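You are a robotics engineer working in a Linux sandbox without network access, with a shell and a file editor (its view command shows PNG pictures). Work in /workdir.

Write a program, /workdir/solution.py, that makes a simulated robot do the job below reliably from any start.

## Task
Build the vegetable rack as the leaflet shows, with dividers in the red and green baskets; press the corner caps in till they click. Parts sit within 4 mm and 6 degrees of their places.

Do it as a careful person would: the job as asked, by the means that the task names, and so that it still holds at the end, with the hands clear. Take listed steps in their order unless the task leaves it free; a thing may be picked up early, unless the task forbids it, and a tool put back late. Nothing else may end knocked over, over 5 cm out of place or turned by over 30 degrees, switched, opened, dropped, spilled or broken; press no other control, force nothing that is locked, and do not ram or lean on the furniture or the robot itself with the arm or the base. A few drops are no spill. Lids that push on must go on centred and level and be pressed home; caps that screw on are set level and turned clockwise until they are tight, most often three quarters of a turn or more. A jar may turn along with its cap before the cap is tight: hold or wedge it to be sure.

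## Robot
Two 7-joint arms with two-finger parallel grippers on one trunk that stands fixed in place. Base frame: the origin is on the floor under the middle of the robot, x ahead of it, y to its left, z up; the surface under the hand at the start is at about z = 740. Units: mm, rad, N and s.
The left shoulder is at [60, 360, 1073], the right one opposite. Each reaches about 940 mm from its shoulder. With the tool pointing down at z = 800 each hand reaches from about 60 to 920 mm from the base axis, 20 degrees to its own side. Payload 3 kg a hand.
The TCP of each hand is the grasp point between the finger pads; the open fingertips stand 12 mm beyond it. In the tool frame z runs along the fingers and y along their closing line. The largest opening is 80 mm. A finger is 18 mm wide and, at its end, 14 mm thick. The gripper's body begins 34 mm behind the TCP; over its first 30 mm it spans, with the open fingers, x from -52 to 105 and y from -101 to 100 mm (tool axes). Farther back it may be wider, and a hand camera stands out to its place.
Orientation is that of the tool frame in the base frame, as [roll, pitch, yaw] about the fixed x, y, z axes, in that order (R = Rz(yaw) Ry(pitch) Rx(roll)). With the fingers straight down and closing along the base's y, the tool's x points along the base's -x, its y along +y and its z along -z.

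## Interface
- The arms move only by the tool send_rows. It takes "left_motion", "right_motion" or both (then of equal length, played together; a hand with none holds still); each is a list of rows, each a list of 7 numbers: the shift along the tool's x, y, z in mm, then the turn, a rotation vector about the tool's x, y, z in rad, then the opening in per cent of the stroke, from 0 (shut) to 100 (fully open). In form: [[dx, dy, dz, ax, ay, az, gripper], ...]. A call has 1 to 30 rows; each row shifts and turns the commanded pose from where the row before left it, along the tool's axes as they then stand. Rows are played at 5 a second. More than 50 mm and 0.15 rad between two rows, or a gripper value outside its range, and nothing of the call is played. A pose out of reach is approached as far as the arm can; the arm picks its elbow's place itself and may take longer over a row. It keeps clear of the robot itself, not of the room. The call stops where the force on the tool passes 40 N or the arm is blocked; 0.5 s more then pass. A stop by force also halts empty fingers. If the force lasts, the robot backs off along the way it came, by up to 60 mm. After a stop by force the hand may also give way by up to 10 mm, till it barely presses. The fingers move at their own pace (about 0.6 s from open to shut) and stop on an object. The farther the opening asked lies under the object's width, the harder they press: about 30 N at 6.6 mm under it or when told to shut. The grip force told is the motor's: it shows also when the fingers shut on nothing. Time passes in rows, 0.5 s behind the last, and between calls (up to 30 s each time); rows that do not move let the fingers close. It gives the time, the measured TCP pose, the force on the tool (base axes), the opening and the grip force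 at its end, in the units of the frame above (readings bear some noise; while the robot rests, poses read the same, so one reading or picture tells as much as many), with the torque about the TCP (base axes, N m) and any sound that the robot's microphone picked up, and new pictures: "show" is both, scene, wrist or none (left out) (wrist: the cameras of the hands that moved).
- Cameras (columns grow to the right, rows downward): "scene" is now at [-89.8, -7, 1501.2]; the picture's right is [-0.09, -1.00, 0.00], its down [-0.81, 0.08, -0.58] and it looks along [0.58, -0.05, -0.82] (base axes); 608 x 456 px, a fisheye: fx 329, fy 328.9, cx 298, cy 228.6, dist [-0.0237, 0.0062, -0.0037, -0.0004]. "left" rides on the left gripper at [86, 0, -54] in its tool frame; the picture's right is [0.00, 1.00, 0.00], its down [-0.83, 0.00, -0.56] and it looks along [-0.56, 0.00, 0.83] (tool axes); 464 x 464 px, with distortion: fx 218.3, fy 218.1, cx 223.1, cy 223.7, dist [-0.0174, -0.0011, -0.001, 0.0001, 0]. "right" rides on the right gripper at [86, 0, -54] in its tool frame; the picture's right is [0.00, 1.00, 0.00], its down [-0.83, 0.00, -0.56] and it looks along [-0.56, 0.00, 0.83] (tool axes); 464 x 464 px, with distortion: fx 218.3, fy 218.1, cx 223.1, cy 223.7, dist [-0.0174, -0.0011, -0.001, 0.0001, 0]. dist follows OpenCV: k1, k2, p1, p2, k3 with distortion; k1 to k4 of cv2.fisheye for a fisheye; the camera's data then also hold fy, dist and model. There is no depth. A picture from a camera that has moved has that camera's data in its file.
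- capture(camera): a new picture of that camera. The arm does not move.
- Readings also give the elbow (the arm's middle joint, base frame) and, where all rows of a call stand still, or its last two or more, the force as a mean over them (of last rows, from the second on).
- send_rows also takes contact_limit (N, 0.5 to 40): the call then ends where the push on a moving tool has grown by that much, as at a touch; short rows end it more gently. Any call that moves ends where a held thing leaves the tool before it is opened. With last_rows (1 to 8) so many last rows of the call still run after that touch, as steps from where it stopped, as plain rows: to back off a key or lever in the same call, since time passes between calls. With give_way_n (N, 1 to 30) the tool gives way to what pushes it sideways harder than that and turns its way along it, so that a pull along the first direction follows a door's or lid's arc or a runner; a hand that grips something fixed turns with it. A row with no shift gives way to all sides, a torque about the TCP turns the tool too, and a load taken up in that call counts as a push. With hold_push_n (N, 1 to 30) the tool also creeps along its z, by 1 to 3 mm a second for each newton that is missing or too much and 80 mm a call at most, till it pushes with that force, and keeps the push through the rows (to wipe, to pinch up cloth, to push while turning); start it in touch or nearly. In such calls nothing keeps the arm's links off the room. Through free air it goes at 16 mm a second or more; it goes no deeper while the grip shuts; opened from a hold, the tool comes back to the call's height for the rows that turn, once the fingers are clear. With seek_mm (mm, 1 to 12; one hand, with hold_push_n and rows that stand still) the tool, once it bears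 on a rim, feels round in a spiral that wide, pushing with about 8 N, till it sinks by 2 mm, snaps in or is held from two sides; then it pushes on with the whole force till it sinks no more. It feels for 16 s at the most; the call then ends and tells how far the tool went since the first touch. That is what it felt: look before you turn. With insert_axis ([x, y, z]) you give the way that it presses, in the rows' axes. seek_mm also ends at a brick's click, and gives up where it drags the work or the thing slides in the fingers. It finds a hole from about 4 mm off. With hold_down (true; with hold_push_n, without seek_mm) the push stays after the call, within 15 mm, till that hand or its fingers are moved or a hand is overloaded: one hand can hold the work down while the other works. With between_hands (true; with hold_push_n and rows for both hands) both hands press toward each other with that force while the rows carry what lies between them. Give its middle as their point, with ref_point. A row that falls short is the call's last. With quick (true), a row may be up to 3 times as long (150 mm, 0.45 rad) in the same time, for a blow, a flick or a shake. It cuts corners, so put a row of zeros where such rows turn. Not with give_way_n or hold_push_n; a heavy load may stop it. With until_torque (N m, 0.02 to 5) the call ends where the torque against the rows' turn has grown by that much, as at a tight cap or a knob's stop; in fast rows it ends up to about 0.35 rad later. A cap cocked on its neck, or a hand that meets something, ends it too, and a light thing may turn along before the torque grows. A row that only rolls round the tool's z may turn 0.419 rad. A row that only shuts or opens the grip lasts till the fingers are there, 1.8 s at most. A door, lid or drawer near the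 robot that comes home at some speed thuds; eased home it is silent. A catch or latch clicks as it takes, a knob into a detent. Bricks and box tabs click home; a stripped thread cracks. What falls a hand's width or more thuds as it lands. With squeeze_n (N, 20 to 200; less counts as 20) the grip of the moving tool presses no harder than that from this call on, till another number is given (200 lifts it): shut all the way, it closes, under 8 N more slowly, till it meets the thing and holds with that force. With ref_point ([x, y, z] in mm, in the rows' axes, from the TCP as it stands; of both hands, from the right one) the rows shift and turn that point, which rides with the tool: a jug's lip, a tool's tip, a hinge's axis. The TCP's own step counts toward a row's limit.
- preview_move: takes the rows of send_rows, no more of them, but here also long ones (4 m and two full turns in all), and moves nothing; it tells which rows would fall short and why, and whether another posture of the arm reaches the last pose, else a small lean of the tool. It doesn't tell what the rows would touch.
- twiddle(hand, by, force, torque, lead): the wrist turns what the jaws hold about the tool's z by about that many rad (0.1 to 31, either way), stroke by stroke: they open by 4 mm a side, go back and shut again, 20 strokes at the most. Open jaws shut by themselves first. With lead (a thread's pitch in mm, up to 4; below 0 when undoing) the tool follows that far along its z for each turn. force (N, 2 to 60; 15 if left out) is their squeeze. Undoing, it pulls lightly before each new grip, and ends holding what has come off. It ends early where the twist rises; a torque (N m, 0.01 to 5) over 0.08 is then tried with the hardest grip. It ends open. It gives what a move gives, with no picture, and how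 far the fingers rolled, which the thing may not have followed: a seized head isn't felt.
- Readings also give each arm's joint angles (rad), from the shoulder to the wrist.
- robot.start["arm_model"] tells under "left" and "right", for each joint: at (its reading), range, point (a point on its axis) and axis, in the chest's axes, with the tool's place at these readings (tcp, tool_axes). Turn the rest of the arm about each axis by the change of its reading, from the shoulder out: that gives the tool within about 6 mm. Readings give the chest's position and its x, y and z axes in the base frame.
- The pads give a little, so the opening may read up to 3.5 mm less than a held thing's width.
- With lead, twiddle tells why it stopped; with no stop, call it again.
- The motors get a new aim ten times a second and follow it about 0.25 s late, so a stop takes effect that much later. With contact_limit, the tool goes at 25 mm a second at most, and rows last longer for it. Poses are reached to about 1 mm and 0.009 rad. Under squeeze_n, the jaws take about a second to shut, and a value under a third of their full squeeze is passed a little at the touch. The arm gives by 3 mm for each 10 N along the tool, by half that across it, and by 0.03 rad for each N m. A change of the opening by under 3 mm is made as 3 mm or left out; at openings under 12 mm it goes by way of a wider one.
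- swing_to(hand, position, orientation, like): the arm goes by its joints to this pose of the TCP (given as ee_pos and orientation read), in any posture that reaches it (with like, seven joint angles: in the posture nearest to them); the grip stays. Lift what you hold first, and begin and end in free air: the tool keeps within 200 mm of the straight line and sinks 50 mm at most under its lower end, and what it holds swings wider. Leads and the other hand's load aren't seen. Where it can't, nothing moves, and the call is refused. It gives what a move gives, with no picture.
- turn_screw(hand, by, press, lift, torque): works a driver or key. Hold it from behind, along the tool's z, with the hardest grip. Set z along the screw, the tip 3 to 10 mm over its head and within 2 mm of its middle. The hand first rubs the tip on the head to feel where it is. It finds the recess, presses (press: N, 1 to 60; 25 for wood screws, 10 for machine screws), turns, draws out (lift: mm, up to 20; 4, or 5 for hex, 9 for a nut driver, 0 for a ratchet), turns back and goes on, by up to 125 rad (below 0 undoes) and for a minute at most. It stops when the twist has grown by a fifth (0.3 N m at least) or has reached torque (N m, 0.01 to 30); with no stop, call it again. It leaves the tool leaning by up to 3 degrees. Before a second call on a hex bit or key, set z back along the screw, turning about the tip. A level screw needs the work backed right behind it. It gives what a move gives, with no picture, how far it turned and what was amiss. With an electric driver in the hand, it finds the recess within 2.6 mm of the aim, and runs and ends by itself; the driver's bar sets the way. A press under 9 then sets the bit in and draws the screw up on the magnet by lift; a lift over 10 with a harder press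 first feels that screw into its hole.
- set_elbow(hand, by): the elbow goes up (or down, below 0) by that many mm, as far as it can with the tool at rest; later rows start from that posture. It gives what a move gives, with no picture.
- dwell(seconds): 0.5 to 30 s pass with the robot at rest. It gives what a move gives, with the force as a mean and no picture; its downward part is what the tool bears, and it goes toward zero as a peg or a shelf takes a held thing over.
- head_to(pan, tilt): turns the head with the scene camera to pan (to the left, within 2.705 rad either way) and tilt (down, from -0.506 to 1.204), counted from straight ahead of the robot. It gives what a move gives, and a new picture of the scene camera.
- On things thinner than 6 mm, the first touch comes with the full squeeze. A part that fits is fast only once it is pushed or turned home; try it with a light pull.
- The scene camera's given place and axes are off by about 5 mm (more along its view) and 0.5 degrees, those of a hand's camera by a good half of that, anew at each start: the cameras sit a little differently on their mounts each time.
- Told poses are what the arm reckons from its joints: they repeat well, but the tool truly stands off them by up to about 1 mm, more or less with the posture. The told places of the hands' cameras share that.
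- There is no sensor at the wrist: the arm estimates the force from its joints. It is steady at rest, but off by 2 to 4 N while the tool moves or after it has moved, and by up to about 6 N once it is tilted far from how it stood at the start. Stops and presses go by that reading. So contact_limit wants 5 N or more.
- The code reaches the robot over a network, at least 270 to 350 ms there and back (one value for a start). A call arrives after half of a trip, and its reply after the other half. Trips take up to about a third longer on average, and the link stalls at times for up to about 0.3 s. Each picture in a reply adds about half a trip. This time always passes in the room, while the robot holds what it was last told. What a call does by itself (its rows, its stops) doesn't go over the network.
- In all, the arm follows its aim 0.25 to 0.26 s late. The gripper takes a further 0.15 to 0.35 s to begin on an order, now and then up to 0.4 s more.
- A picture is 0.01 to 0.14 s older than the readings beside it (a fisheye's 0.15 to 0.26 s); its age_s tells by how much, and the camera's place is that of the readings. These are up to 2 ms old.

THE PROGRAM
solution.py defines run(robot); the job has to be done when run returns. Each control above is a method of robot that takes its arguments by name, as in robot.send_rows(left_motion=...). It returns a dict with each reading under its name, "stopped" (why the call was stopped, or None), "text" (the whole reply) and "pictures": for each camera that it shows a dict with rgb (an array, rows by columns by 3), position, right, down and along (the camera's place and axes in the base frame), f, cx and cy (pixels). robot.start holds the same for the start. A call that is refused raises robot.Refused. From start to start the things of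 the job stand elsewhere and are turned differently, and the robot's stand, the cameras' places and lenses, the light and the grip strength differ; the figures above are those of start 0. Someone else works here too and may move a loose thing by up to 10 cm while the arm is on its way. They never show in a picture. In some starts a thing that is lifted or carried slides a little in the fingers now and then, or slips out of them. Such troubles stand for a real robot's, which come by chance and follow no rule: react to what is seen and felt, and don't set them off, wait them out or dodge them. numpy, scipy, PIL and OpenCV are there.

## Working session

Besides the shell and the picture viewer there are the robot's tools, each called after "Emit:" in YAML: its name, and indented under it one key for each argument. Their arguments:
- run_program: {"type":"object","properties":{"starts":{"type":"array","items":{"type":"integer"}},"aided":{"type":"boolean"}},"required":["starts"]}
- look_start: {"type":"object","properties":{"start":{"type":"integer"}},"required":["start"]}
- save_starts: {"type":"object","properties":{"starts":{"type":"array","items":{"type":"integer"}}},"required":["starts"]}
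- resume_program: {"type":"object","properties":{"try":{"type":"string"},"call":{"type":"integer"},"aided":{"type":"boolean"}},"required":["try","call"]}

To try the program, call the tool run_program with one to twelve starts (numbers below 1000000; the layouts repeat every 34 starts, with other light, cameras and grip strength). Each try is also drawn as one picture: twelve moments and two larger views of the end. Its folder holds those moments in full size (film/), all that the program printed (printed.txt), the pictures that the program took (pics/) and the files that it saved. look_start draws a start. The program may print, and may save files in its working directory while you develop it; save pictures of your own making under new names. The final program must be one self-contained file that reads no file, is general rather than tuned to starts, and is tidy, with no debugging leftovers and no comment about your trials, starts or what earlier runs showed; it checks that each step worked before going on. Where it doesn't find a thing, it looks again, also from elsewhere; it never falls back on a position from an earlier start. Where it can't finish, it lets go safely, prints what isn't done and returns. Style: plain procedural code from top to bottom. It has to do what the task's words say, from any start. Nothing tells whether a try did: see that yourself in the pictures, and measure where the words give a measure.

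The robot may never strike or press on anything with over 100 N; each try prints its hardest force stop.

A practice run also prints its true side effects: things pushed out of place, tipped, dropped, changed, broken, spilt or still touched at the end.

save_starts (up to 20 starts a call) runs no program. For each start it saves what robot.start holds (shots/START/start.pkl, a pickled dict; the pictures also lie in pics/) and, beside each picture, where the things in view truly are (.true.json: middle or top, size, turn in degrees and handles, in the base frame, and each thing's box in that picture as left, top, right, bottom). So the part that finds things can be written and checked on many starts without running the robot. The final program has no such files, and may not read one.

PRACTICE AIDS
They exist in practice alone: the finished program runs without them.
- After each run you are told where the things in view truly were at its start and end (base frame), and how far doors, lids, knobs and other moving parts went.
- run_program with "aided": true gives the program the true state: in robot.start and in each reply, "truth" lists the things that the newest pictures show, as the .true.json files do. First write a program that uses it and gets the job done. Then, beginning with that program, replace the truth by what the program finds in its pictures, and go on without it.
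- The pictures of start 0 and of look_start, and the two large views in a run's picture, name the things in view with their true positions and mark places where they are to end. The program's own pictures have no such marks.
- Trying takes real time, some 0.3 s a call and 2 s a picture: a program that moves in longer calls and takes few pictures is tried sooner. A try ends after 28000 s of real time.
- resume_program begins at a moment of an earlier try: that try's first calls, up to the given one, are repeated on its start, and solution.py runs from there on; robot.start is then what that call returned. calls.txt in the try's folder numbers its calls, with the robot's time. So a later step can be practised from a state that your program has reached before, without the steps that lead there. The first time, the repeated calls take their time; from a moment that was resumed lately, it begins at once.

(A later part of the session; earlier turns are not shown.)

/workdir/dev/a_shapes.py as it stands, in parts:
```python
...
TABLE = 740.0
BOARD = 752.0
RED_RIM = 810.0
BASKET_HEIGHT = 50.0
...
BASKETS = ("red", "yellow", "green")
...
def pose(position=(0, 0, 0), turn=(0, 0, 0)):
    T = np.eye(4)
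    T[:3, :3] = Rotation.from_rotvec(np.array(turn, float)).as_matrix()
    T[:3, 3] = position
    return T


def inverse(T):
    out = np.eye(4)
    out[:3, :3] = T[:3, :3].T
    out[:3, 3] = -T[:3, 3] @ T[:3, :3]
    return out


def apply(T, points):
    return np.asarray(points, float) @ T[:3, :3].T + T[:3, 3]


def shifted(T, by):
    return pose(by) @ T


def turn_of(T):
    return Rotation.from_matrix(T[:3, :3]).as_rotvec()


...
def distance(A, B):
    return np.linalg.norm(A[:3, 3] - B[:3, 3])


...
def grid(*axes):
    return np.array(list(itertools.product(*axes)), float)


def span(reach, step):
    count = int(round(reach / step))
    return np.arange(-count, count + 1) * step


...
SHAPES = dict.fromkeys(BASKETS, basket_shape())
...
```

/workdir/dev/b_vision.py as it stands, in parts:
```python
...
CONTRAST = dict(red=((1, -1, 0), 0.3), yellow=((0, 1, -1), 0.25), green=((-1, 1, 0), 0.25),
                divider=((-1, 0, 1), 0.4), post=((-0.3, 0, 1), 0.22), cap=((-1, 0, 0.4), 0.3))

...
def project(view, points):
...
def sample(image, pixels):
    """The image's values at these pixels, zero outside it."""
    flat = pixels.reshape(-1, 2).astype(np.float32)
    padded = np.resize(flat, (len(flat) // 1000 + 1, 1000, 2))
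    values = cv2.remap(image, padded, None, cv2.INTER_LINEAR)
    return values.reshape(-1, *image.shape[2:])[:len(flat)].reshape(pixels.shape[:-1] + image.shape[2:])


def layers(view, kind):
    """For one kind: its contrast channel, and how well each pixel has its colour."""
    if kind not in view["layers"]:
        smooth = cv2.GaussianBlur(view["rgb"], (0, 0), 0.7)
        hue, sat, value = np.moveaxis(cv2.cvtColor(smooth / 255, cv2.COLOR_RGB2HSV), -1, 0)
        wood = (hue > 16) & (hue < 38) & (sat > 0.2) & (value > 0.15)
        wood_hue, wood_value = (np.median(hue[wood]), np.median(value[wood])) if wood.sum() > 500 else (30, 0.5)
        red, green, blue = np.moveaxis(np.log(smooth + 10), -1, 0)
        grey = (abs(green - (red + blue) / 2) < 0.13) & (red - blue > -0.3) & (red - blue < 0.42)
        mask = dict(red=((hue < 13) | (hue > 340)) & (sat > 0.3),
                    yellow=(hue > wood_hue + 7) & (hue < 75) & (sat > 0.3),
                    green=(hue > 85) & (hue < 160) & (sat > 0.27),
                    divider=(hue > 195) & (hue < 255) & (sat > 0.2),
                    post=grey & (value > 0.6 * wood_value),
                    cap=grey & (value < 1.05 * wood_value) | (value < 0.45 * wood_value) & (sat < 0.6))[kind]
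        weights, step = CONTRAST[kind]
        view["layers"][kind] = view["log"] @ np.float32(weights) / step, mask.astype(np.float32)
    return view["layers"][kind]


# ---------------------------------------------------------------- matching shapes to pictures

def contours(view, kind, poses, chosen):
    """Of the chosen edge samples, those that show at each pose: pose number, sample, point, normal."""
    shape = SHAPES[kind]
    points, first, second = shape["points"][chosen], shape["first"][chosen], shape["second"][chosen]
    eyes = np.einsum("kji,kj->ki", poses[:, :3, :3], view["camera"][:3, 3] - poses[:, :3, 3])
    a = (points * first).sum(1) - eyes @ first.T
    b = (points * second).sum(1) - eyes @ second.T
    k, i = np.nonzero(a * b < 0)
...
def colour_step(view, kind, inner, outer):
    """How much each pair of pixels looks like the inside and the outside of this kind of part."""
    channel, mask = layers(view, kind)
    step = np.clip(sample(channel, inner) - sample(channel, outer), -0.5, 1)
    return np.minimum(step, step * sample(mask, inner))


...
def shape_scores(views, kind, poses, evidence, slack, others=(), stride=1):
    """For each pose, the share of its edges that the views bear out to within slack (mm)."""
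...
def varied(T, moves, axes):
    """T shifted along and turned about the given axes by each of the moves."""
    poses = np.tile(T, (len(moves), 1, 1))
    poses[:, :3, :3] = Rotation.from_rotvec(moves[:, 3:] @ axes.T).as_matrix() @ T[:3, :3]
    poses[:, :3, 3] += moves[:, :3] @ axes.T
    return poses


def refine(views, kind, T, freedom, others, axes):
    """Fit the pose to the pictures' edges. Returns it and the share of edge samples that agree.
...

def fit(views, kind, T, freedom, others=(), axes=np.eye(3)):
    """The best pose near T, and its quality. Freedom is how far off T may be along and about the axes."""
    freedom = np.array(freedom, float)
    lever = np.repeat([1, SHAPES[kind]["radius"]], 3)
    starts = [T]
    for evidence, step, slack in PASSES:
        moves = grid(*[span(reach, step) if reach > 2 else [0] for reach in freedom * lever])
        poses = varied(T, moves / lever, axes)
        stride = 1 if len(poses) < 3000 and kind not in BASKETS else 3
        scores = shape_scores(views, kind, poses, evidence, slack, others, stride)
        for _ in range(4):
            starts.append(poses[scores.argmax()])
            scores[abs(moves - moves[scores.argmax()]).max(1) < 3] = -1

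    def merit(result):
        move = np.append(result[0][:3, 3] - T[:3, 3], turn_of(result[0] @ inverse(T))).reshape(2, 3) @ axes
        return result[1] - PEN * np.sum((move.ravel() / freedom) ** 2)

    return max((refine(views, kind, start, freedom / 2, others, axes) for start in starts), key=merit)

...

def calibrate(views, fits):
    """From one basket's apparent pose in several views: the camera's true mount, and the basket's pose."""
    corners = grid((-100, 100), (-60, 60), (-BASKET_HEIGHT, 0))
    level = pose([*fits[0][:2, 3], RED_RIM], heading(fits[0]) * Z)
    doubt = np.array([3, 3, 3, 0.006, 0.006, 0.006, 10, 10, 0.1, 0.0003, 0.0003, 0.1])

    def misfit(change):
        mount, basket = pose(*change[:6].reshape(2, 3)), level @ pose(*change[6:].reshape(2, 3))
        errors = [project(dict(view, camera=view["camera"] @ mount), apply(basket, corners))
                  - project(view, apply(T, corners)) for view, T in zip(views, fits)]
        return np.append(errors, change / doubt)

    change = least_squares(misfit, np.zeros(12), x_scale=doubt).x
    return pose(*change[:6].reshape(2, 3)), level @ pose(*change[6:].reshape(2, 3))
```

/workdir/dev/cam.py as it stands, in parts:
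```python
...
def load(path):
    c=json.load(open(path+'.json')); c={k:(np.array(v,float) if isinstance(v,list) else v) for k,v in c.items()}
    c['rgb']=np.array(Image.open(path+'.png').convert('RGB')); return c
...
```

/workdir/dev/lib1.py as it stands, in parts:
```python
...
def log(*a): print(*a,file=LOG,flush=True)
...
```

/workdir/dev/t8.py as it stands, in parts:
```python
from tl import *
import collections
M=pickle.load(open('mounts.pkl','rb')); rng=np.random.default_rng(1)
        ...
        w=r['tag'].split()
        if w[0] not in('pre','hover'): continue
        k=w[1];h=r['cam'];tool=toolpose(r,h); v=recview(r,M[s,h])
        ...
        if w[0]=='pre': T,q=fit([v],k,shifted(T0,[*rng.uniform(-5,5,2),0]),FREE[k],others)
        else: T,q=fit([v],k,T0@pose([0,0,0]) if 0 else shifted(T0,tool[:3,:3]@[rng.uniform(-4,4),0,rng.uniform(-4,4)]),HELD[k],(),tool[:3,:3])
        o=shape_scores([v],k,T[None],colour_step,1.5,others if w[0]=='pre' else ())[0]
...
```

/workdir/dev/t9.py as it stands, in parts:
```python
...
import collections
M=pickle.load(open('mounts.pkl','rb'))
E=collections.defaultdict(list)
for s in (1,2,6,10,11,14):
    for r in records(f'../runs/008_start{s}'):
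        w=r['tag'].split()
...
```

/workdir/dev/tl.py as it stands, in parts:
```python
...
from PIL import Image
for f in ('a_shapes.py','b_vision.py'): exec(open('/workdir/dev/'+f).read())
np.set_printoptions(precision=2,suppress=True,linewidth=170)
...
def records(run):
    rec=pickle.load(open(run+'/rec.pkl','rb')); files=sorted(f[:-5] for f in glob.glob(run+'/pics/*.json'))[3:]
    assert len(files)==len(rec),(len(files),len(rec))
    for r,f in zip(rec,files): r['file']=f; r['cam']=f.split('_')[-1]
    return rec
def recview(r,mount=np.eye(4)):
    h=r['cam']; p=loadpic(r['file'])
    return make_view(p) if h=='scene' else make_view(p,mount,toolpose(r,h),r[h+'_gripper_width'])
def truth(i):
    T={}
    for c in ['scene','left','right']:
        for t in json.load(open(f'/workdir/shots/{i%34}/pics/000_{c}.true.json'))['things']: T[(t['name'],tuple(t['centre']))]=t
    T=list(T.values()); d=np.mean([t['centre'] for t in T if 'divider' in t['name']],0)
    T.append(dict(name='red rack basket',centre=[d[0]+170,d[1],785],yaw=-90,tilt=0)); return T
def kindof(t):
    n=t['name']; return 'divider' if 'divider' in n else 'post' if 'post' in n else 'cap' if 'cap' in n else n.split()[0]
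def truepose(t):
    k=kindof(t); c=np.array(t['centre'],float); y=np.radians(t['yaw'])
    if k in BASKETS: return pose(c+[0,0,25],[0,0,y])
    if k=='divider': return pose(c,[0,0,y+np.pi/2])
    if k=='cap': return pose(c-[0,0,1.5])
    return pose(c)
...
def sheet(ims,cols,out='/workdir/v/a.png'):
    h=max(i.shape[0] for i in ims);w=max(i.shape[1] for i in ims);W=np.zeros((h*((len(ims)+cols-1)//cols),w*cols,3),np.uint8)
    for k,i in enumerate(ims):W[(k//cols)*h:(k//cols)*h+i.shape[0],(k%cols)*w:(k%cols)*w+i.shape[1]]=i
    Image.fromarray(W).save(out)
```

```bash
cd /workdir/dev; python3 - <<'E'
s=open('b_vision.py').read()
a=s.index('def fit('); b=s.index('def calibrate')
s=s[:a]+'''def fit(views, kind, guess, freedom, others=(), axes=np.eye(3)):
    """The best pose near the guess, and its quality. Freedom: how far off it may be along and about the axes."""
    freedom = np.array(freedom, float)
    lever = np.repeat([1, SHAPES[kind]["radius"]], 3)

    def merit(result):
        move = np.array([result[0][:3, 3] - guess[:3, 3], turn_of(result[0] @ inverse(guess))]) @ axes
        return result[1] - 0.03 * np.log1p(np.sum((4 * move.ravel() / freedom) ** 2))

    best = refine(views, kind, guess, freedom / 4, others, axes)
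    for evidence, step, slack in ((colour_step, 2.5, 2.0), (any_step, 1.5, 1.0)):
        moves = grid(*[span(reach, step) if reach > 2.5 else [0] for reach in freedom * lever])
        poses = varied(best[0], moves / lever, axes)
        stride = 3 if len(poses) > 3000 or kind in BASKETS else 1
        scores = shape_scores(views, kind, poses, evidence, slack, others, stride)
        for _ in range(min(4, len(poses))):
            top = scores.argmax()
            best = max(best, refine(views, kind, poses[top], freedom / 4, others, axes), key=merit)
            scores[abs(moves - moves[top]).max(1) < 3] = -1
    return best


'''+s[b:]
open('b_vision.py','w').write(s)
s=open('t8.py').read()
s=s.replace("T0@pose([0,0,0]) if 0 else shifted(T0,tool[:3,:3]@[rng.uniform(-4,4),0,rng.uniform(-4,4)])","shifted(T0,tool[:3,:3]@[rng.uniform(-1.5,1.5),0,rng.uniform(-1,1)-float(sys.argv[1])])").replace("import collections","import collections,sys")
s=s.replace("if w[0] not in('pre','hover')","if w[0] not in sys.argv[2:]")
open('t8.py','w').write(s)
E
python3 t8.py 0 pre hover > o1.txt & python3 t8.py 5 hover > o2.txt; wait; cat o1.txt; echo; cat o2.txt
```

```text
6 hover divider 045_right [ 0.29 -1.32 -4.83 -0.2  -1.15  0.18  0.96  0.76  0.  ]
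14 pre divider 199_right [ 3.19 -0.14 -0.02  0.14 -0.    0.25  0.83  0.81  0.  ]
pre divider 24 
  mean [ 0.64  0.08 -0.01  0.06 -0.    0.14  0.82  0.76  0.  ] 
  std  [0.94 0.77 0.04 0.08 0.   0.21 0.02 0.1  0.  ] 
  minq [0.78 0.38]
hover divider 23 
  mean [ 0.14 -0.   -0.64 -0.01 -0.    0.08  0.95  0.67  0.  ] 
  std  [0.65 0.76 1.14 0.1  0.44 0.17 0.04 0.13 0.  ] 
  minq [0.83 0.46]
pre post 48 
  mean [-0.14  0.16 -0.01  0.    0.    0.    0.81  0.67  0.  ] 
  std  [0.81 0.69 0.05 0.   0.   0.   0.06 0.11 0.  ] 
  minq [0.56 0.08]
hover post 45 
  mean [-0.23  0.06 -0.15  0.05  0.49 -0.    0.83  0.33  0.53] 
  std  [0.75 0.67 1.15 0.2  0.53 0.   0.07 0.14 0.54] 
  minq [ 0.63 -0.09]
pre yellow 6 
  mean [-0.   -0.19 -0.22  0.01 -0.06  0.23  0.95  0.8   0.  ] 
  std  [0.53 0.64 0.27 0.09 0.03 0.32 0.01 0.08 0.  ] 
  minq [0.94 0.63]
hover yellow 5 
  mean [-0.03  0.17 -0.14  0.16 -0.17  0.12  0.95  0.46  0.  ] 
  std  [0.46 0.68 0.24 0.09 0.18 0.23 0.01 0.05 0.  ] 
  minq [0.94 0.4 ]
pre green 6 
  mean [ 0.2  -0.24  0.06 -0.    0.    0.26  0.94  0.8   0.  ] 
  std  [0.89 0.87 0.13 0.04 0.05 0.29 0.01 0.09 0.  ] 
  minq [0.93 0.65]
hover green 6 
  mean [ 0.45 -0.34  0.07 -0.29 -0.11  0.06  0.91  0.48  0.  ] 
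  std  [0.99 0.8  0.54 0.24 0.14 0.14 0.02 0.05 0.  ] 
  minq [0.88 0.36]
pre cap 10 
  mean [-0.44  1.05 -0.05 -0.    0.    0.    0.79  0.72  0.  ] 
  std  [0.77 2.67 0.17 0.   0.   0.   0.07 0.12 0.  ] 
  minq [0.65 0.46]
hover cap 8 
  mean [ 0.45 -0.11 -0.1  -0.    1.23  0.    0.86  0.12  0.38] 
  std  [0.53 0.49 0.45 0.03 0.44 0.   0.05 0.12 0.99] 
  minq [ 0.78 -0.05]

1 hover divider 032_right [ 1.08  0.79 -3.08  0.06 -0.83  0.07  0.98  0.65  0.  ]
1 hover post 132_left [ 4.65 -0.27 -6.35 -0.03  0.89 -0.    0.75  0.49  0.  ]
1 hover post 145_left [ 0.21  0.31 -2.56  0.06  4.23  0.    0.77  0.52  1.  ]
1 hover divider 196_right [ 1.24  0.36 -3.87 -0.04 -0.97  0.25  0.94  0.65  0.  ]
1 hover divider 208_right [ 0.98  0.08 -4.48 -0.04 -0.25  0.16  0.92  0.67  0.  ]
2 hover divider 044_right [ 2.02 -0.51 -1.11  0.01  1.16  0.15  0.98  0.48  0.  ]
2 hover post 090_left [ 2.01  0.22 -1.64 -0.11 -1.01 -0.    0.66  0.14  1.  ]
2 hover post 129_left [-1.34 -0.42  3.81 -0.05 -1.21  0.    0.7   0.13  1.  ]
2 hover post 142_left [ 4.46  0.41 -4.38 -0.22 -2.18 -0.    0.77  0.55  1.  ]
2 hover divider 193_right [ 0.76 -0.09 -4.11 -0.02 -0.5   0.04  0.91  0.6   0.  ]
6 hover divider 031_right [ 0.3  -0.7  -3.55 -0.11 -0.8  -0.19  0.87  0.72  0.  ]
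6 hover divider 045_right [-0.37 -1.25 -2.6  -0.18 -0.65  0.09  0.96  0.74  0.  ]
6 hover divider 194_right [ 0.52 -0.67 -6.45 -0.06 -1.56 -0.33  0.81  0.66  0.  ]
6 hover divider 206_right [ 0.7  -0.6  -6.62 -0.14 -1.64 -0.03  0.89  0.66  0.  ]
10 hover divider 031_right [ 0.36  0.78 -3.75  0.06 -0.68 -0.03  0.99  1.    0.  ]
10 hover divider 046_right [ 1.16  1.31 -3.2   0.15 -0.51 -0.    0.98  0.9   0.  ]
10 hover post 060_right [ 3.88  0.68  0.    0.02  6.01  0.    0.56 -0.01  1.  ]
10 hover post 131_left [ 4.71  0.86 -1.03 -0.12  5.36 -0.    0.65 -0.15  0.  ]
10 hover post 144_left [ 1.24 -0.21 -4.06  0.05  1.73  0.    0.76  0.49  0.  ]
10 hover post 158_right [-2.68  0.73  1.35 -0.22  2.01 -0.    0.84  0.29  1.  ]
10 hover divider 207_right [ 1.74  1.33 -4.93  0.22 -0.82  0.09  0.92  0.72  0.  ]
11 hover divider 046_right [ 2.27 -0.13 -1.59  0.    1.35  0.07  0.95  0.48  0.  ]
11 hover post 061_right [-2.04 -0.96  0.95 -0.07  1.12 -0.    0.87  0.37  0.  ]
11 hover post 092_left [ 1.23  0.49 -3.55  0.01  1.93  0.    0.68  0.22  0.  ]
11 hover post 106_left [ 1.34  0.1  -4.65  0.04  1.5   0.    0.7   0.57  1.  ]
11 hover post 131_left [ 5.19  0.7  -2.99  0.12 -4.07 -0.    0.7  -0.    1.  ]
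11 hover post 144_left [ 0.32  0.44 -3.4   0.06  2.47  0.    0.68  0.23  1.  ]
11 hover post 172_right [ 1.98 -0.32 -3.65  0.03  1.52  0.    0.61  0.47  0.  ]
11 hover divider 207_right [ 2.03 -0.93 -1.28 -0.08  1.17 -0.07  0.91  0.43  0.  ]
14 hover divider 045_right [ 0.97  0.46 -2.95  0.03 -0.53  0.19  0.99  0.85  0.  ]
14 hover post 091_left [ 2.86 -0.08 -5.39  0.14  1.73  0.    0.78  0.5   0.  ]
14 hover post 130_left [ 0.15 -0.1  -2.77  0.02  1.87 -0.    0.55  0.29  1.  ]
14 hover post 170_right [ 5.36 -0.54  0.22  0.1  -5.56 -0.    0.6   0.64  1.  ]
14 hover divider 194_right [ 0.83  0.2  -2.72 -0.03 -0.33  0.19  0.97  0.67  0.  ]
14 hover divider 206_right [ 0.85  0.23 -2.56 -0.04 -0.52  0.36  0.95  0.64  0.  ]
14 hover cap 224_left [ 2.78  0.21 -1.15  0.01  0.96 -0.    0.88  0.23  0.  ]
hover divider 23 
  mean [ 0.95  0.02 -2.8  -0.01 -0.26  0.07  0.93  0.66  0.  ] 
  std  [0.71 0.7  1.75 0.08 0.8  0.17 0.05 0.15 0.  ] 
  minq [0.81 0.43]
hover post 45 
  mean [ 0.51  0.02 -1.39  0.04  0.78 -0.    0.79  0.35  0.53] 
  std  [2.04 0.66 3.52 0.18 1.91 0.   0.1  0.16 0.54] 
  minq [ 0.55 -0.15]
hover yellow 5 
  mean [ 0.    0.22 -0.08  0.18 -0.27  0.17  0.95  0.46  0.  ] 
  std  [0.49 0.75 0.22 0.32 0.11 0.24 0.01 0.05 0.  ] 
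  minq [0.94 0.38]
hover green 6 
  mean [ 0.   -0.32  0.37 -0.04 -0.11  0.05  0.89  0.48  0.  ] 
  std  [1.01 0.8  0.64 0.16 0.26 0.13 0.03 0.05 0.  ] 
  minq [0.81 0.38]
hover cap 8 
  mean [ 0.53 -0.04 -0.2   0.    1.16  0.    0.86  0.12  0.38] 
  std  [1.38 0.49 0.75 0.03 0.55 0.   0.05 0.11 0.99] 
  minq [ 0.78 -0.05]
```

```bash
cd /workdir/dev; cat >> b_vision.py <<'E'
# ---------------------------------------------------------------- finding parts

def turned_round(T, period, step):
    return [pose(turn=yaw * Z) @ T for yaw in np.arange(0, period - 1e-6, step)]


# The ways in which each kind can rest on a level surface, and points well inside its body.
RESTS = dict.fromkeys(BASKETS, [turned_round(pose(BASKET_HEIGHT * Z), np.pi, np.pi / 60)])
RESTS["red"] = [turned_round(pose((RED_RIM - BOARD) * Z), np.pi, np.pi / 60)]
RESTS["post"] = [[pose(48 * Z)], turned_round(pose(11 * Z, np.pi / 2 * Y), np.pi, np.pi / 30)]
RESTS["divider"] = [turned_round(pose(28 * Z), np.pi, np.pi / 60),
                    turned_round(pose(2 * Z, np.pi / 2 * X), np.pi, np.pi / 60)]
RESTS["cap"] = [[pose(12 * Z)], turned_round(pose(11 * Z, 1.08 * Y), 2 * np.pi, np.pi / 8),
                turned_round(pose(12.5 * Z, np.pi / 2 * Y), 2 * np.pi, np.pi / 8), [pose(15 * Z, np.pi * Y)]]
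PROBES = dict.fromkeys(BASKETS, grid((-90, 90), (-45, 45), [-25]))
PROBES.update(post=grid([0], [0], (-20, 36)), divider=grid((-50, 50), [0], [15]), cap=grid([0], [0], [9]))


def on_colour(views, kind, points):
    """Which points have the kind's colour in at least half of the views that take them in."""
    votes, seen = np.zeros((2, len(points)))
    for view in views:
        pixels = project(view, points)
        shown = sample(view["clear"], pixels) > 0.99
        seen += shown
        votes += shown * (sample(layers(view, kind)[2], pixels) > 0.5)
    return (votes > 0) & (votes >= 0.4 * seen)


def detect(views, kind, area, levels, others, count):
    """The best matches for this kind resting in the area (x0, x1, y0, y1), as (pose, quality)."""
    step = 5.0 if kind in BASKETS else 3.0
    spots = grid(np.arange(*area[:2], step), np.arange(*area[2:], step), levels)
    poses = [np.empty((0, 4, 4))]
    for rests in RESTS[kind]:
        coloured = spots[on_colour(views, kind, spots + rests[0][:3, 3])]
        for rest in rests:
            kept = coloured
            for probe in apply(rest, PROBES[kind]):
                kept = kept[on_colour(views, kind, kept + probe)]
            poses.append(varied(rest, np.hstack([kept, 0 * kept]), np.eye(3)))
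    poses = np.concatenate(poses)
    scores = shape_scores(views, kind, poses, colour_step, 0.7 * step, others, 3)
    found = []
    while len(found) < count + 4 and len(poses) and scores.max() > 0.2:
        near = np.linalg.norm(poses[:, :3, 3] - poses[scores.argmax(), :3, 3], axis=1) < 24
        choices = []
        for tilt_and_height in np.unique(poses[near, 2, 2:].round(1), axis=0):
            alike = near & (poses[:, 2, 2:].round(1) == tilt_and_height).all(1)
            if scores[alike].max() > 0.6 * scores.max():
                choices.append(settle(views, kind, poses[alike][scores[alike].argmax()], step, others))
        found.append(max(choices, key=lambda choice: choice[1]))
        scores[near] = 0
    return sorted(found, key=lambda match: -match[1])[:count]


def settle(views, kind, guess, reach, others):
    """Fit a part that rests on a level surface. The quality counts both its edges and its colour."""
    spins = kind in ("post", "cap") and abs(guess[2, 2]) > 0.99
    turn = 1e-3 if spins else min(reach, 6) / SHAPES[kind]["radius"]
    T, agreement = fit(views, kind, guess, [reach, reach, 1.5, 0.01, 0.01, turn], others)
    return T, (agreement + shape_scores(views, kind, T[None], colour_step, 2.0, others)[0]) / 2


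E
python3 - <<'E'
s=open('/workdir/dev/b_vision.py').read()
s=s.replace('''        view["layers"][kind] = view["log"] @ np.float32(weights) / step, mask.astype(np.float32)''','''        mask, holes = mask.astype(np.float32), np.ones((7, 7) if kind in BASKETS else (1, 1))
        view["layers"][kind] = (view["log"] @ np.float32(weights) / step, mask,
                                cv2.morphologyEx(mask, cv2.MORPH_CLOSE, holes))''')
s=s.replace('''its contrast channel, and how well each pixel has its colour.''','''its contrast channel, the pixels that have its colour, and those with the holes filled.''')
s=s.replace("channel, mask = layers(view, kind)","channel, mask, _ = layers(view, kind)")
s=s.replace('''    padded = np.resize(flat, (len(flat) // 1000 + 1, 1000, 2))
''','''    padded = np.resize(flat, (len(flat) // 1000 + 1, 1000, 2))
''')
open('/workdir/dev/b_vision.py','w').write(s)
E
cat > t10.py <<'E'
from tl import *
M=pickle.load(open('mounts.pkl','rb'))
def report(s,k,found,t):
    TT=[truepose(x) for x in truth(s) if kindof(x)==k]
    out=[]
    for T,q in found:
        d=min([distance(T,x) for x in TT],default=999)
        out.append(f'{q:.2f}:{d:.1f}' if d<15 else f'{q:.2f}@({T[0,3]:.0f},{T[1,3]:.0f},{T[2,3]:.0f},{T[2,2]:.1f})')
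    print(s,k,f'{time.time()-t:.1f}s',*out)
for s in (1,2,10,11,14):
    rec=records(f'../runs/008_start{s}'); sc=recview(rec[0]); others=[]
    for k in BASKETS:
        t=time.time(); f=detect([sc],k,(300,950,-600,600),[BOARD],(),2); report(s,k,f,t)
    others=[dict(kind=kindof(x),pose=truepose(x)) for x in truth(s) if kindof(x) in BASKETS]
    V=[recview(r,M[s,r['cam']]) for r in rec if r['tag'] in('over',)]
    rx,ry=others[-1]['pose'][:2,3]
    for k,n in (('divider',4),('post',8),('cap',4)):
        t=time.time(); f=detect(V,k,(200,rx+130,ry-500,ry+500),[BOARD,TABLE] if k=='cap' else [BOARD],others,n+2); report(s,k,f,t)
        others+=[dict(kind=k,pose=T) for T,q in f[:n]]
E
python3 t10.py
```

```text
Still running in the background as job /tmp/bash_jobs.1000/812c1c548ada (pid 2250).
```

```bash
cat /tmp/bash_jobs.1000/812c1c548ada/stdout; kill -- -$(cat /tmp/bash_jobs.1000/812c1c548ada/pid); cd /workdir/dev; cat > t11.py <<'E'
from tl import *
rec=records(f'../runs/008_start1'); sc=recview(rec[0])
M=pickle.load(open('mounts.pkl','rb'))
V=[recview(r,M[1,r['cam']]) for r in rec if r['tag'] in('over',)]
ims=[]
for v in [sc]+V:
    o=np.zeros_like(v['rgb'],np.uint8)
    for k,c in dict(red=(255,0,0),yellow=(255,255,0),green=(0,255,0),divider=(0,0,255),post=(255,255,255),cap=(128,0,128)).items():
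        o[layers(v,k)[1]>0]=c
    ims+=[v['rgb'].astype(np.uint8),o]
sheet(ims[::2]+ims[1::2],3)
E
timeout 60 python3 t11.py
```

```text
(no output)
```

View /workdir/v/a.png

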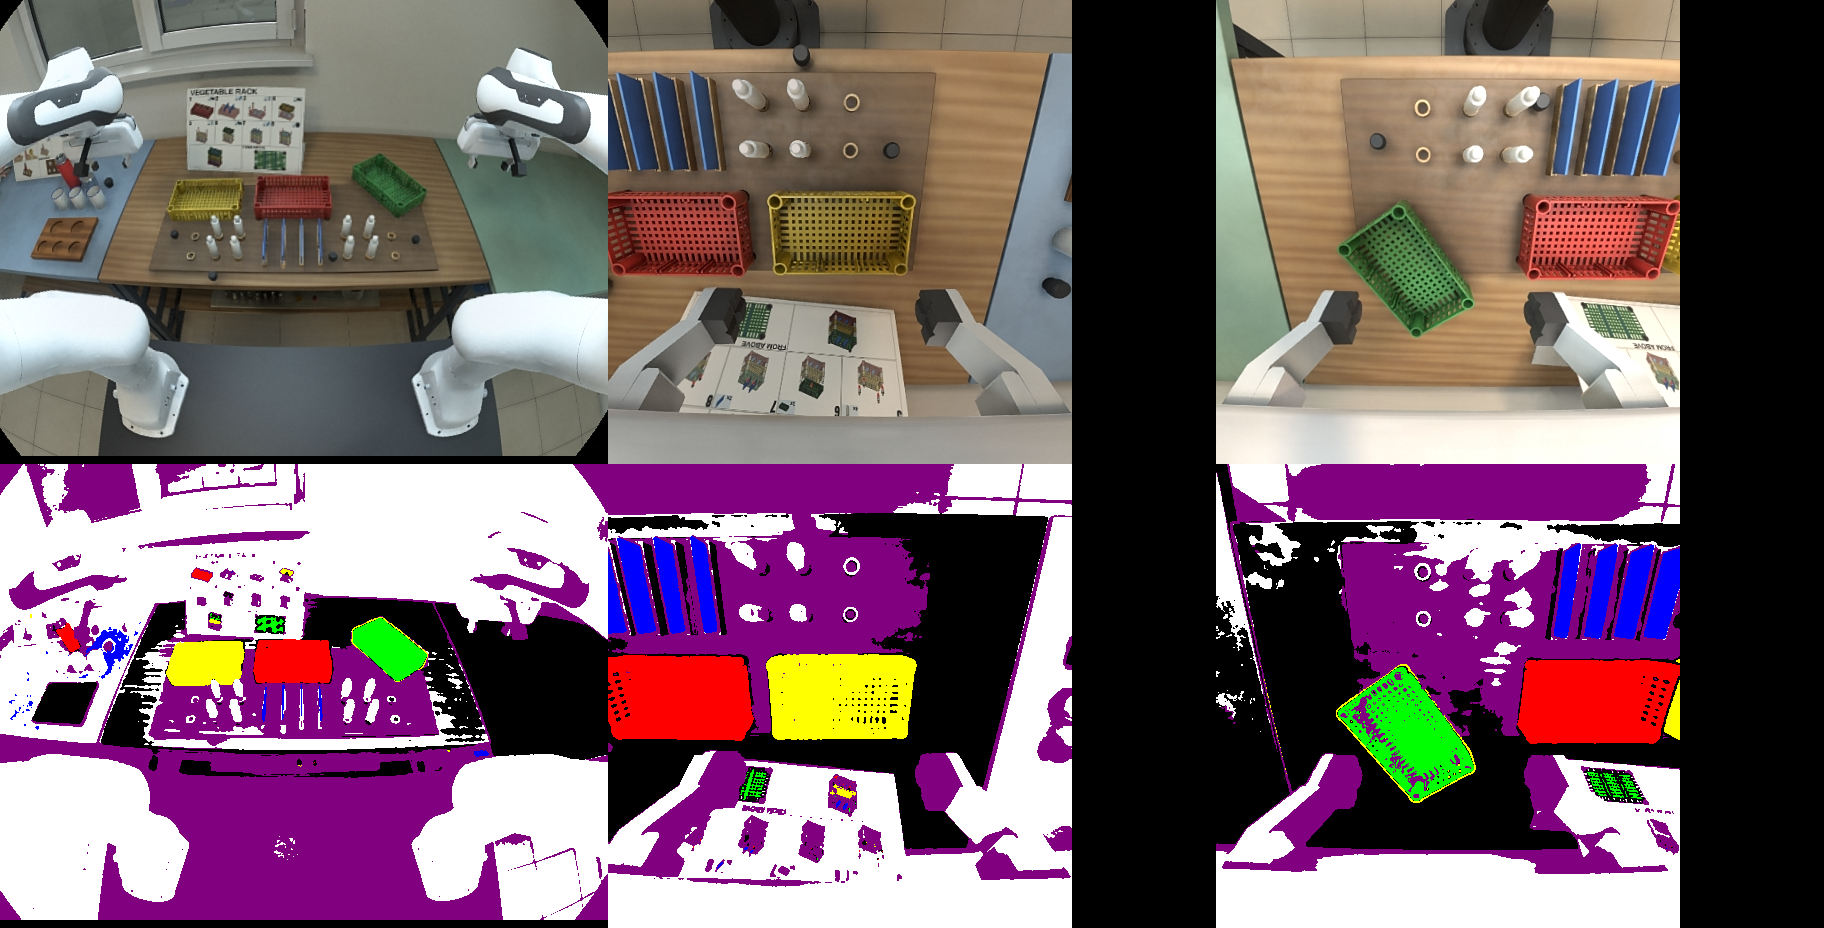

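```bash
cd /workdir/dev; cat > t12.py <<'E'
from tl import *
import collections
M=pickle.load(open('mounts.pkl','rb'))
D=collections.defaultdict(list)
for s in (1,2,6,10,11,14):
    for r in records(f'../runs/008_start{s}'):
        if r['tag'] not in('over','pre post','pre cap','pre divider') or (s,r['cam'])==(6,'left'): continue
        v=recview(r,M[s,r['cam']]); sm=cv2.GaussianBlur(v['rgb'],(0,0),.7); L=np.log(sm+10)
        hue,sat,val=np.moveaxis(cv2.cvtColor(sm/255,cv2.COLOR_RGB2HSV),-1,0); wood=(hue>16)&(hue<38)&(sat>.2)&(val>.15)
        W=np.median(L[wood],0)
        def add(k,P):
            px=project(v,np.array(P,float)); ok=sample(v['clear'],px)>.99
            for l in sample(L,px)[ok]: D[k].append([l[0]-l[2],l[1]-(l[0]+l[2])/2,l[0]-W[0],l[2]-W[2],(l[0]-l[2])-(W[0]-W[2]),-(l[0]-W[0])+.4*(l[2]-W[2]),-.3*(l[0]-W[0])+(l[2]-W[2])])
        for t in r['truth']:
            k=kindof(t);c=np.array(t['centre'])
            if k=='cap': add('cap top',[c+[0,0,13.5]]);add('cap mid',[c])
            if k=='post' and c[2]<805: add('post',[c+[0,0,z] for z in(-10,10,40)])
        rx,ry=truth(s)[-1]['centre'][:2]
        add('board',[[rx-100,ry+y,752] for y in(-390,-330,-300,-250,250,300,330,390)]+[[rx-240,ry+y,752] for y in(-390,-330,-300,-250,250,300,330,390)])
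print('r-b, g-mid, r/W, b/W, (r-b)/W, capch, postch')
for k,d in D.items(): print(k,len(d));print(np.percentile(d,[1,5,25,50,75,95,99],axis=0).T)
E
timeout 200 python3 t12.py
```

```text
r-b, g-mid, r/W, b/W, (r-b)/W, capch, postch
post 506
[[ 0.    0.01  0.07  0.13  0.2   0.28  0.31]
 [-0.01  0.    0.02  0.02  0.03  0.04  0.05]
 [-0.03  0.05  0.15  0.29  0.41  0.57  0.63]
 [ 0.24  0.32  0.48  0.61  0.78  0.96  1.07]
 [-0.56 -0.49 -0.39 -0.33 -0.28 -0.21 -0.17]
 [-0.25 -0.21 -0.1  -0.04  0.04  0.1   0.13]
 [ 0.23  0.3   0.42  0.53  0.65  0.8   0.87]]
cap top 55
[[-0.03 -0.02  0.02  0.12  0.17  0.23  0.24]
 [-0.01 -0.01  0.    0.01  0.02  0.02  0.03]
 [-0.96 -0.79 -0.64 -0.51 -0.32 -0.11  0.03]
 [-0.6  -0.43 -0.27 -0.15  0.03  0.23  0.25]
 [-0.44 -0.43 -0.39 -0.37 -0.34 -0.27 -0.21]
 [ 0.07  0.18  0.34  0.46  0.53  0.62  0.72]
 [-0.31 -0.19 -0.08  0.    0.12  0.25  0.27]]
cap mid 56
[[-0.03 -0.02  0.03  0.15  0.18  0.24  0.25]
 [-0.01 -0.01  0.01  0.01  0.02  0.02  0.03]
 [-1.14 -1.13 -1.03 -0.87 -0.64 -0.43 -0.24]
 [-0.88 -0.86 -0.71 -0.53 -0.23 -0.03  0.16]
 [-0.44 -0.43 -0.38 -0.34 -0.31 -0.23 -0.19]
 [ 0.3   0.4   0.54  0.65  0.74  0.81  0.82]
 [-0.55 -0.53 -0.4  -0.27 -0.04  0.1   0.23]]
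board 438
[[ 0.03  0.21  0.38  0.45  0.53  0.59  0.65]
 [-0.    0.    0.01  0.02  0.03  0.04  0.05]
 [-0.72 -0.41 -0.17 -0.07  0.04  0.23  0.35]
 [-0.71 -0.37 -0.15 -0.06  0.05  0.35  0.63]
 [-0.41 -0.2  -0.07 -0.01  0.04  0.1   0.15]
 [-0.19 -0.13 -0.02  0.05  0.12  0.28  0.52]
 [-0.45 -0.26 -0.11 -0.04  0.05  0.27  0.56]]
```

```bash
cd /workdir/dev; python3 - <<'E'
s=open('/workdir/dev/b_vision.py').read()
a=s.index('def layers('); b=s.index('# ---------------------------------------------------------------- matching')
s=s[:a]+'''def layers(view, kind):
    """For one kind: its contrast channel, the pixels that have its colour, and those that may be its body."""
    if kind not in view["layers"]:
        smooth = cv2.GaussianBlur(view["rgb"], (0, 0), 0.7)
        hue, sat, value = np.moveaxis(cv2.cvtColor(smooth / 255, cv2.COLOR_RGB2HSV), -1, 0)
        wood = (hue > 16) & (hue < 38) & (sat > 0.2) & (value > 0.15)
        wood_hue, wood_value = (np.median(hue[wood]), np.median(value[wood])) if wood.sum() > 500 else (30, 0.5)
        red, green, blue = np.moveaxis(np.log(smooth + 10), -1, 0)
        grey = (abs(green - (red + blue) / 2) < 0.13) & (red - blue > -0.3) & (red - blue < 0.42)
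        mask = dict(red=((hue < 13) | (hue > 340)) & (sat > 0.3),
                    yellow=(hue > wood_hue + 7) & (hue < 75) & (sat > 0.3),
                    green=(hue > 85) & (hue < 160) & (sat > 0.27),
                    divider=(hue > 195) & (hue < 255) & (sat > 0.2),
                    post=grey & (value > 0.6 * wood_value),
                    cap=grey & (value < 1.1 * wood_value) | (value < 0.45 * wood_value) & (sat < 0.6))[kind]
        weights, step = CONTRAST[kind]
        channel, mask = view["log"] @ np.float32(weights) / step, mask.astype(np.float32)
        body = mask
        if kind in BASKETS:
            body = cv2.morphologyEx(mask, cv2.MORPH_CLOSE, np.ones((7, 7)))
        elif kind != "divider":
            size = int(40 * view["f"][0] / max(view["camera"][2, 3] - RED_RIM, 60))
            blurred = cv2.GaussianBlur(channel, (0, 0), size / 25)
            body = mask * (cv2.morphologyEx(blurred, cv2.MORPH_TOPHAT, np.ones((size, size))) > 0.55)
        view["layers"][kind] = channel, mask, body
    return view["layers"][kind]


'''+s[b:]
s=s.replace("post=((-0.3, 0, 1), 0.22), cap=((-1, 0, 0.4), 0.3))","post=((-0.5, 0, 1), 0.22), cap=((-1, 0, 0.7), 0.26))")
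open('/workdir/dev/b_vision.py','w').write(s)
E
sed -i 's/layers(v,k)\[1\]/layers(v,k)[2]/' t11.py; timeout 60 python3 t11.py; sed -i 's/for s in (1,2,10,11,14)/for s in map(int,sys.argv[1:])/; s/^from tl import \*/from tl import *\nimport sys/' t10.py; timeout 200 python3 -u t10.py 1 2
```

```text
1 red 1.3s 0.68:7.4 0.46@(649,17,810,1.0)
1 yellow 1.3s 0.63:6.6 0.44@(614,273,802,1.0)
1 green 1.1s 0.62:7.4 0.46@(664,-312,802,1.0)
1 divider 11.8s 0.55:1.4 0.53:0.8 0.52:1.4 0.49@(452,34,754,-0.0) 0.48@(452,-19,754,0.0) 0.47:7.1
1 post 3.6s 0.84:1.3 0.82:1.1 0.81:0.8 0.80:0.9 0.79:1.0 0.76:1.2 0.72:1.1 0.50:8.6 0.46@(447,69,763,0.0) 0.32@(419,309,800,1.0)
1 cap 23.8s 0.81:4.8 0.81@(465,-342,767,-1.0) 0.77@(407,-84,752,1.0) 0.69:13.2 0.59@(409,-96,765,-0.0) 0.42@(332,-200,752,1.0)
2 red 0.9s 0.65@(574,-15,810,1.0) 0.43@(535,-15,810,1.0)
2 yellow 0.4s 0.34:6.7 0.30@(591,305,802,1.0)
2 green 0.8s 0.42@(591,-348,801,1.0) 0.33@(567,-346,802,1.0)
2 divider 10.0s 0.54:1.4 0.46:1.3 0.44@(395,-17,754,-0.0) 0.43:7.6 0.37:10.1 0.36@(402,41,754,-0.0)
2 post 2.2s 0.84:0.7 0.84:0.5 0.83:1.2 0.80:1.0 0.79:0.6 0.72:1.3 0.41:6.7 0.41@(434,-143,763,-0.0) 0.38@(344,-140,763,0.0) 0.37@(374,-97,763,0.0)
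2 cap 19.3s 0.81@(425,-380,767,-1.0) 0.78@(554,-182,752,1.0) 0.76@(385,311,751,0.5) 0.67:0.5 0.58@(335,-80,764,-0.0) 0.58@(451,-95,765,0.0)
```

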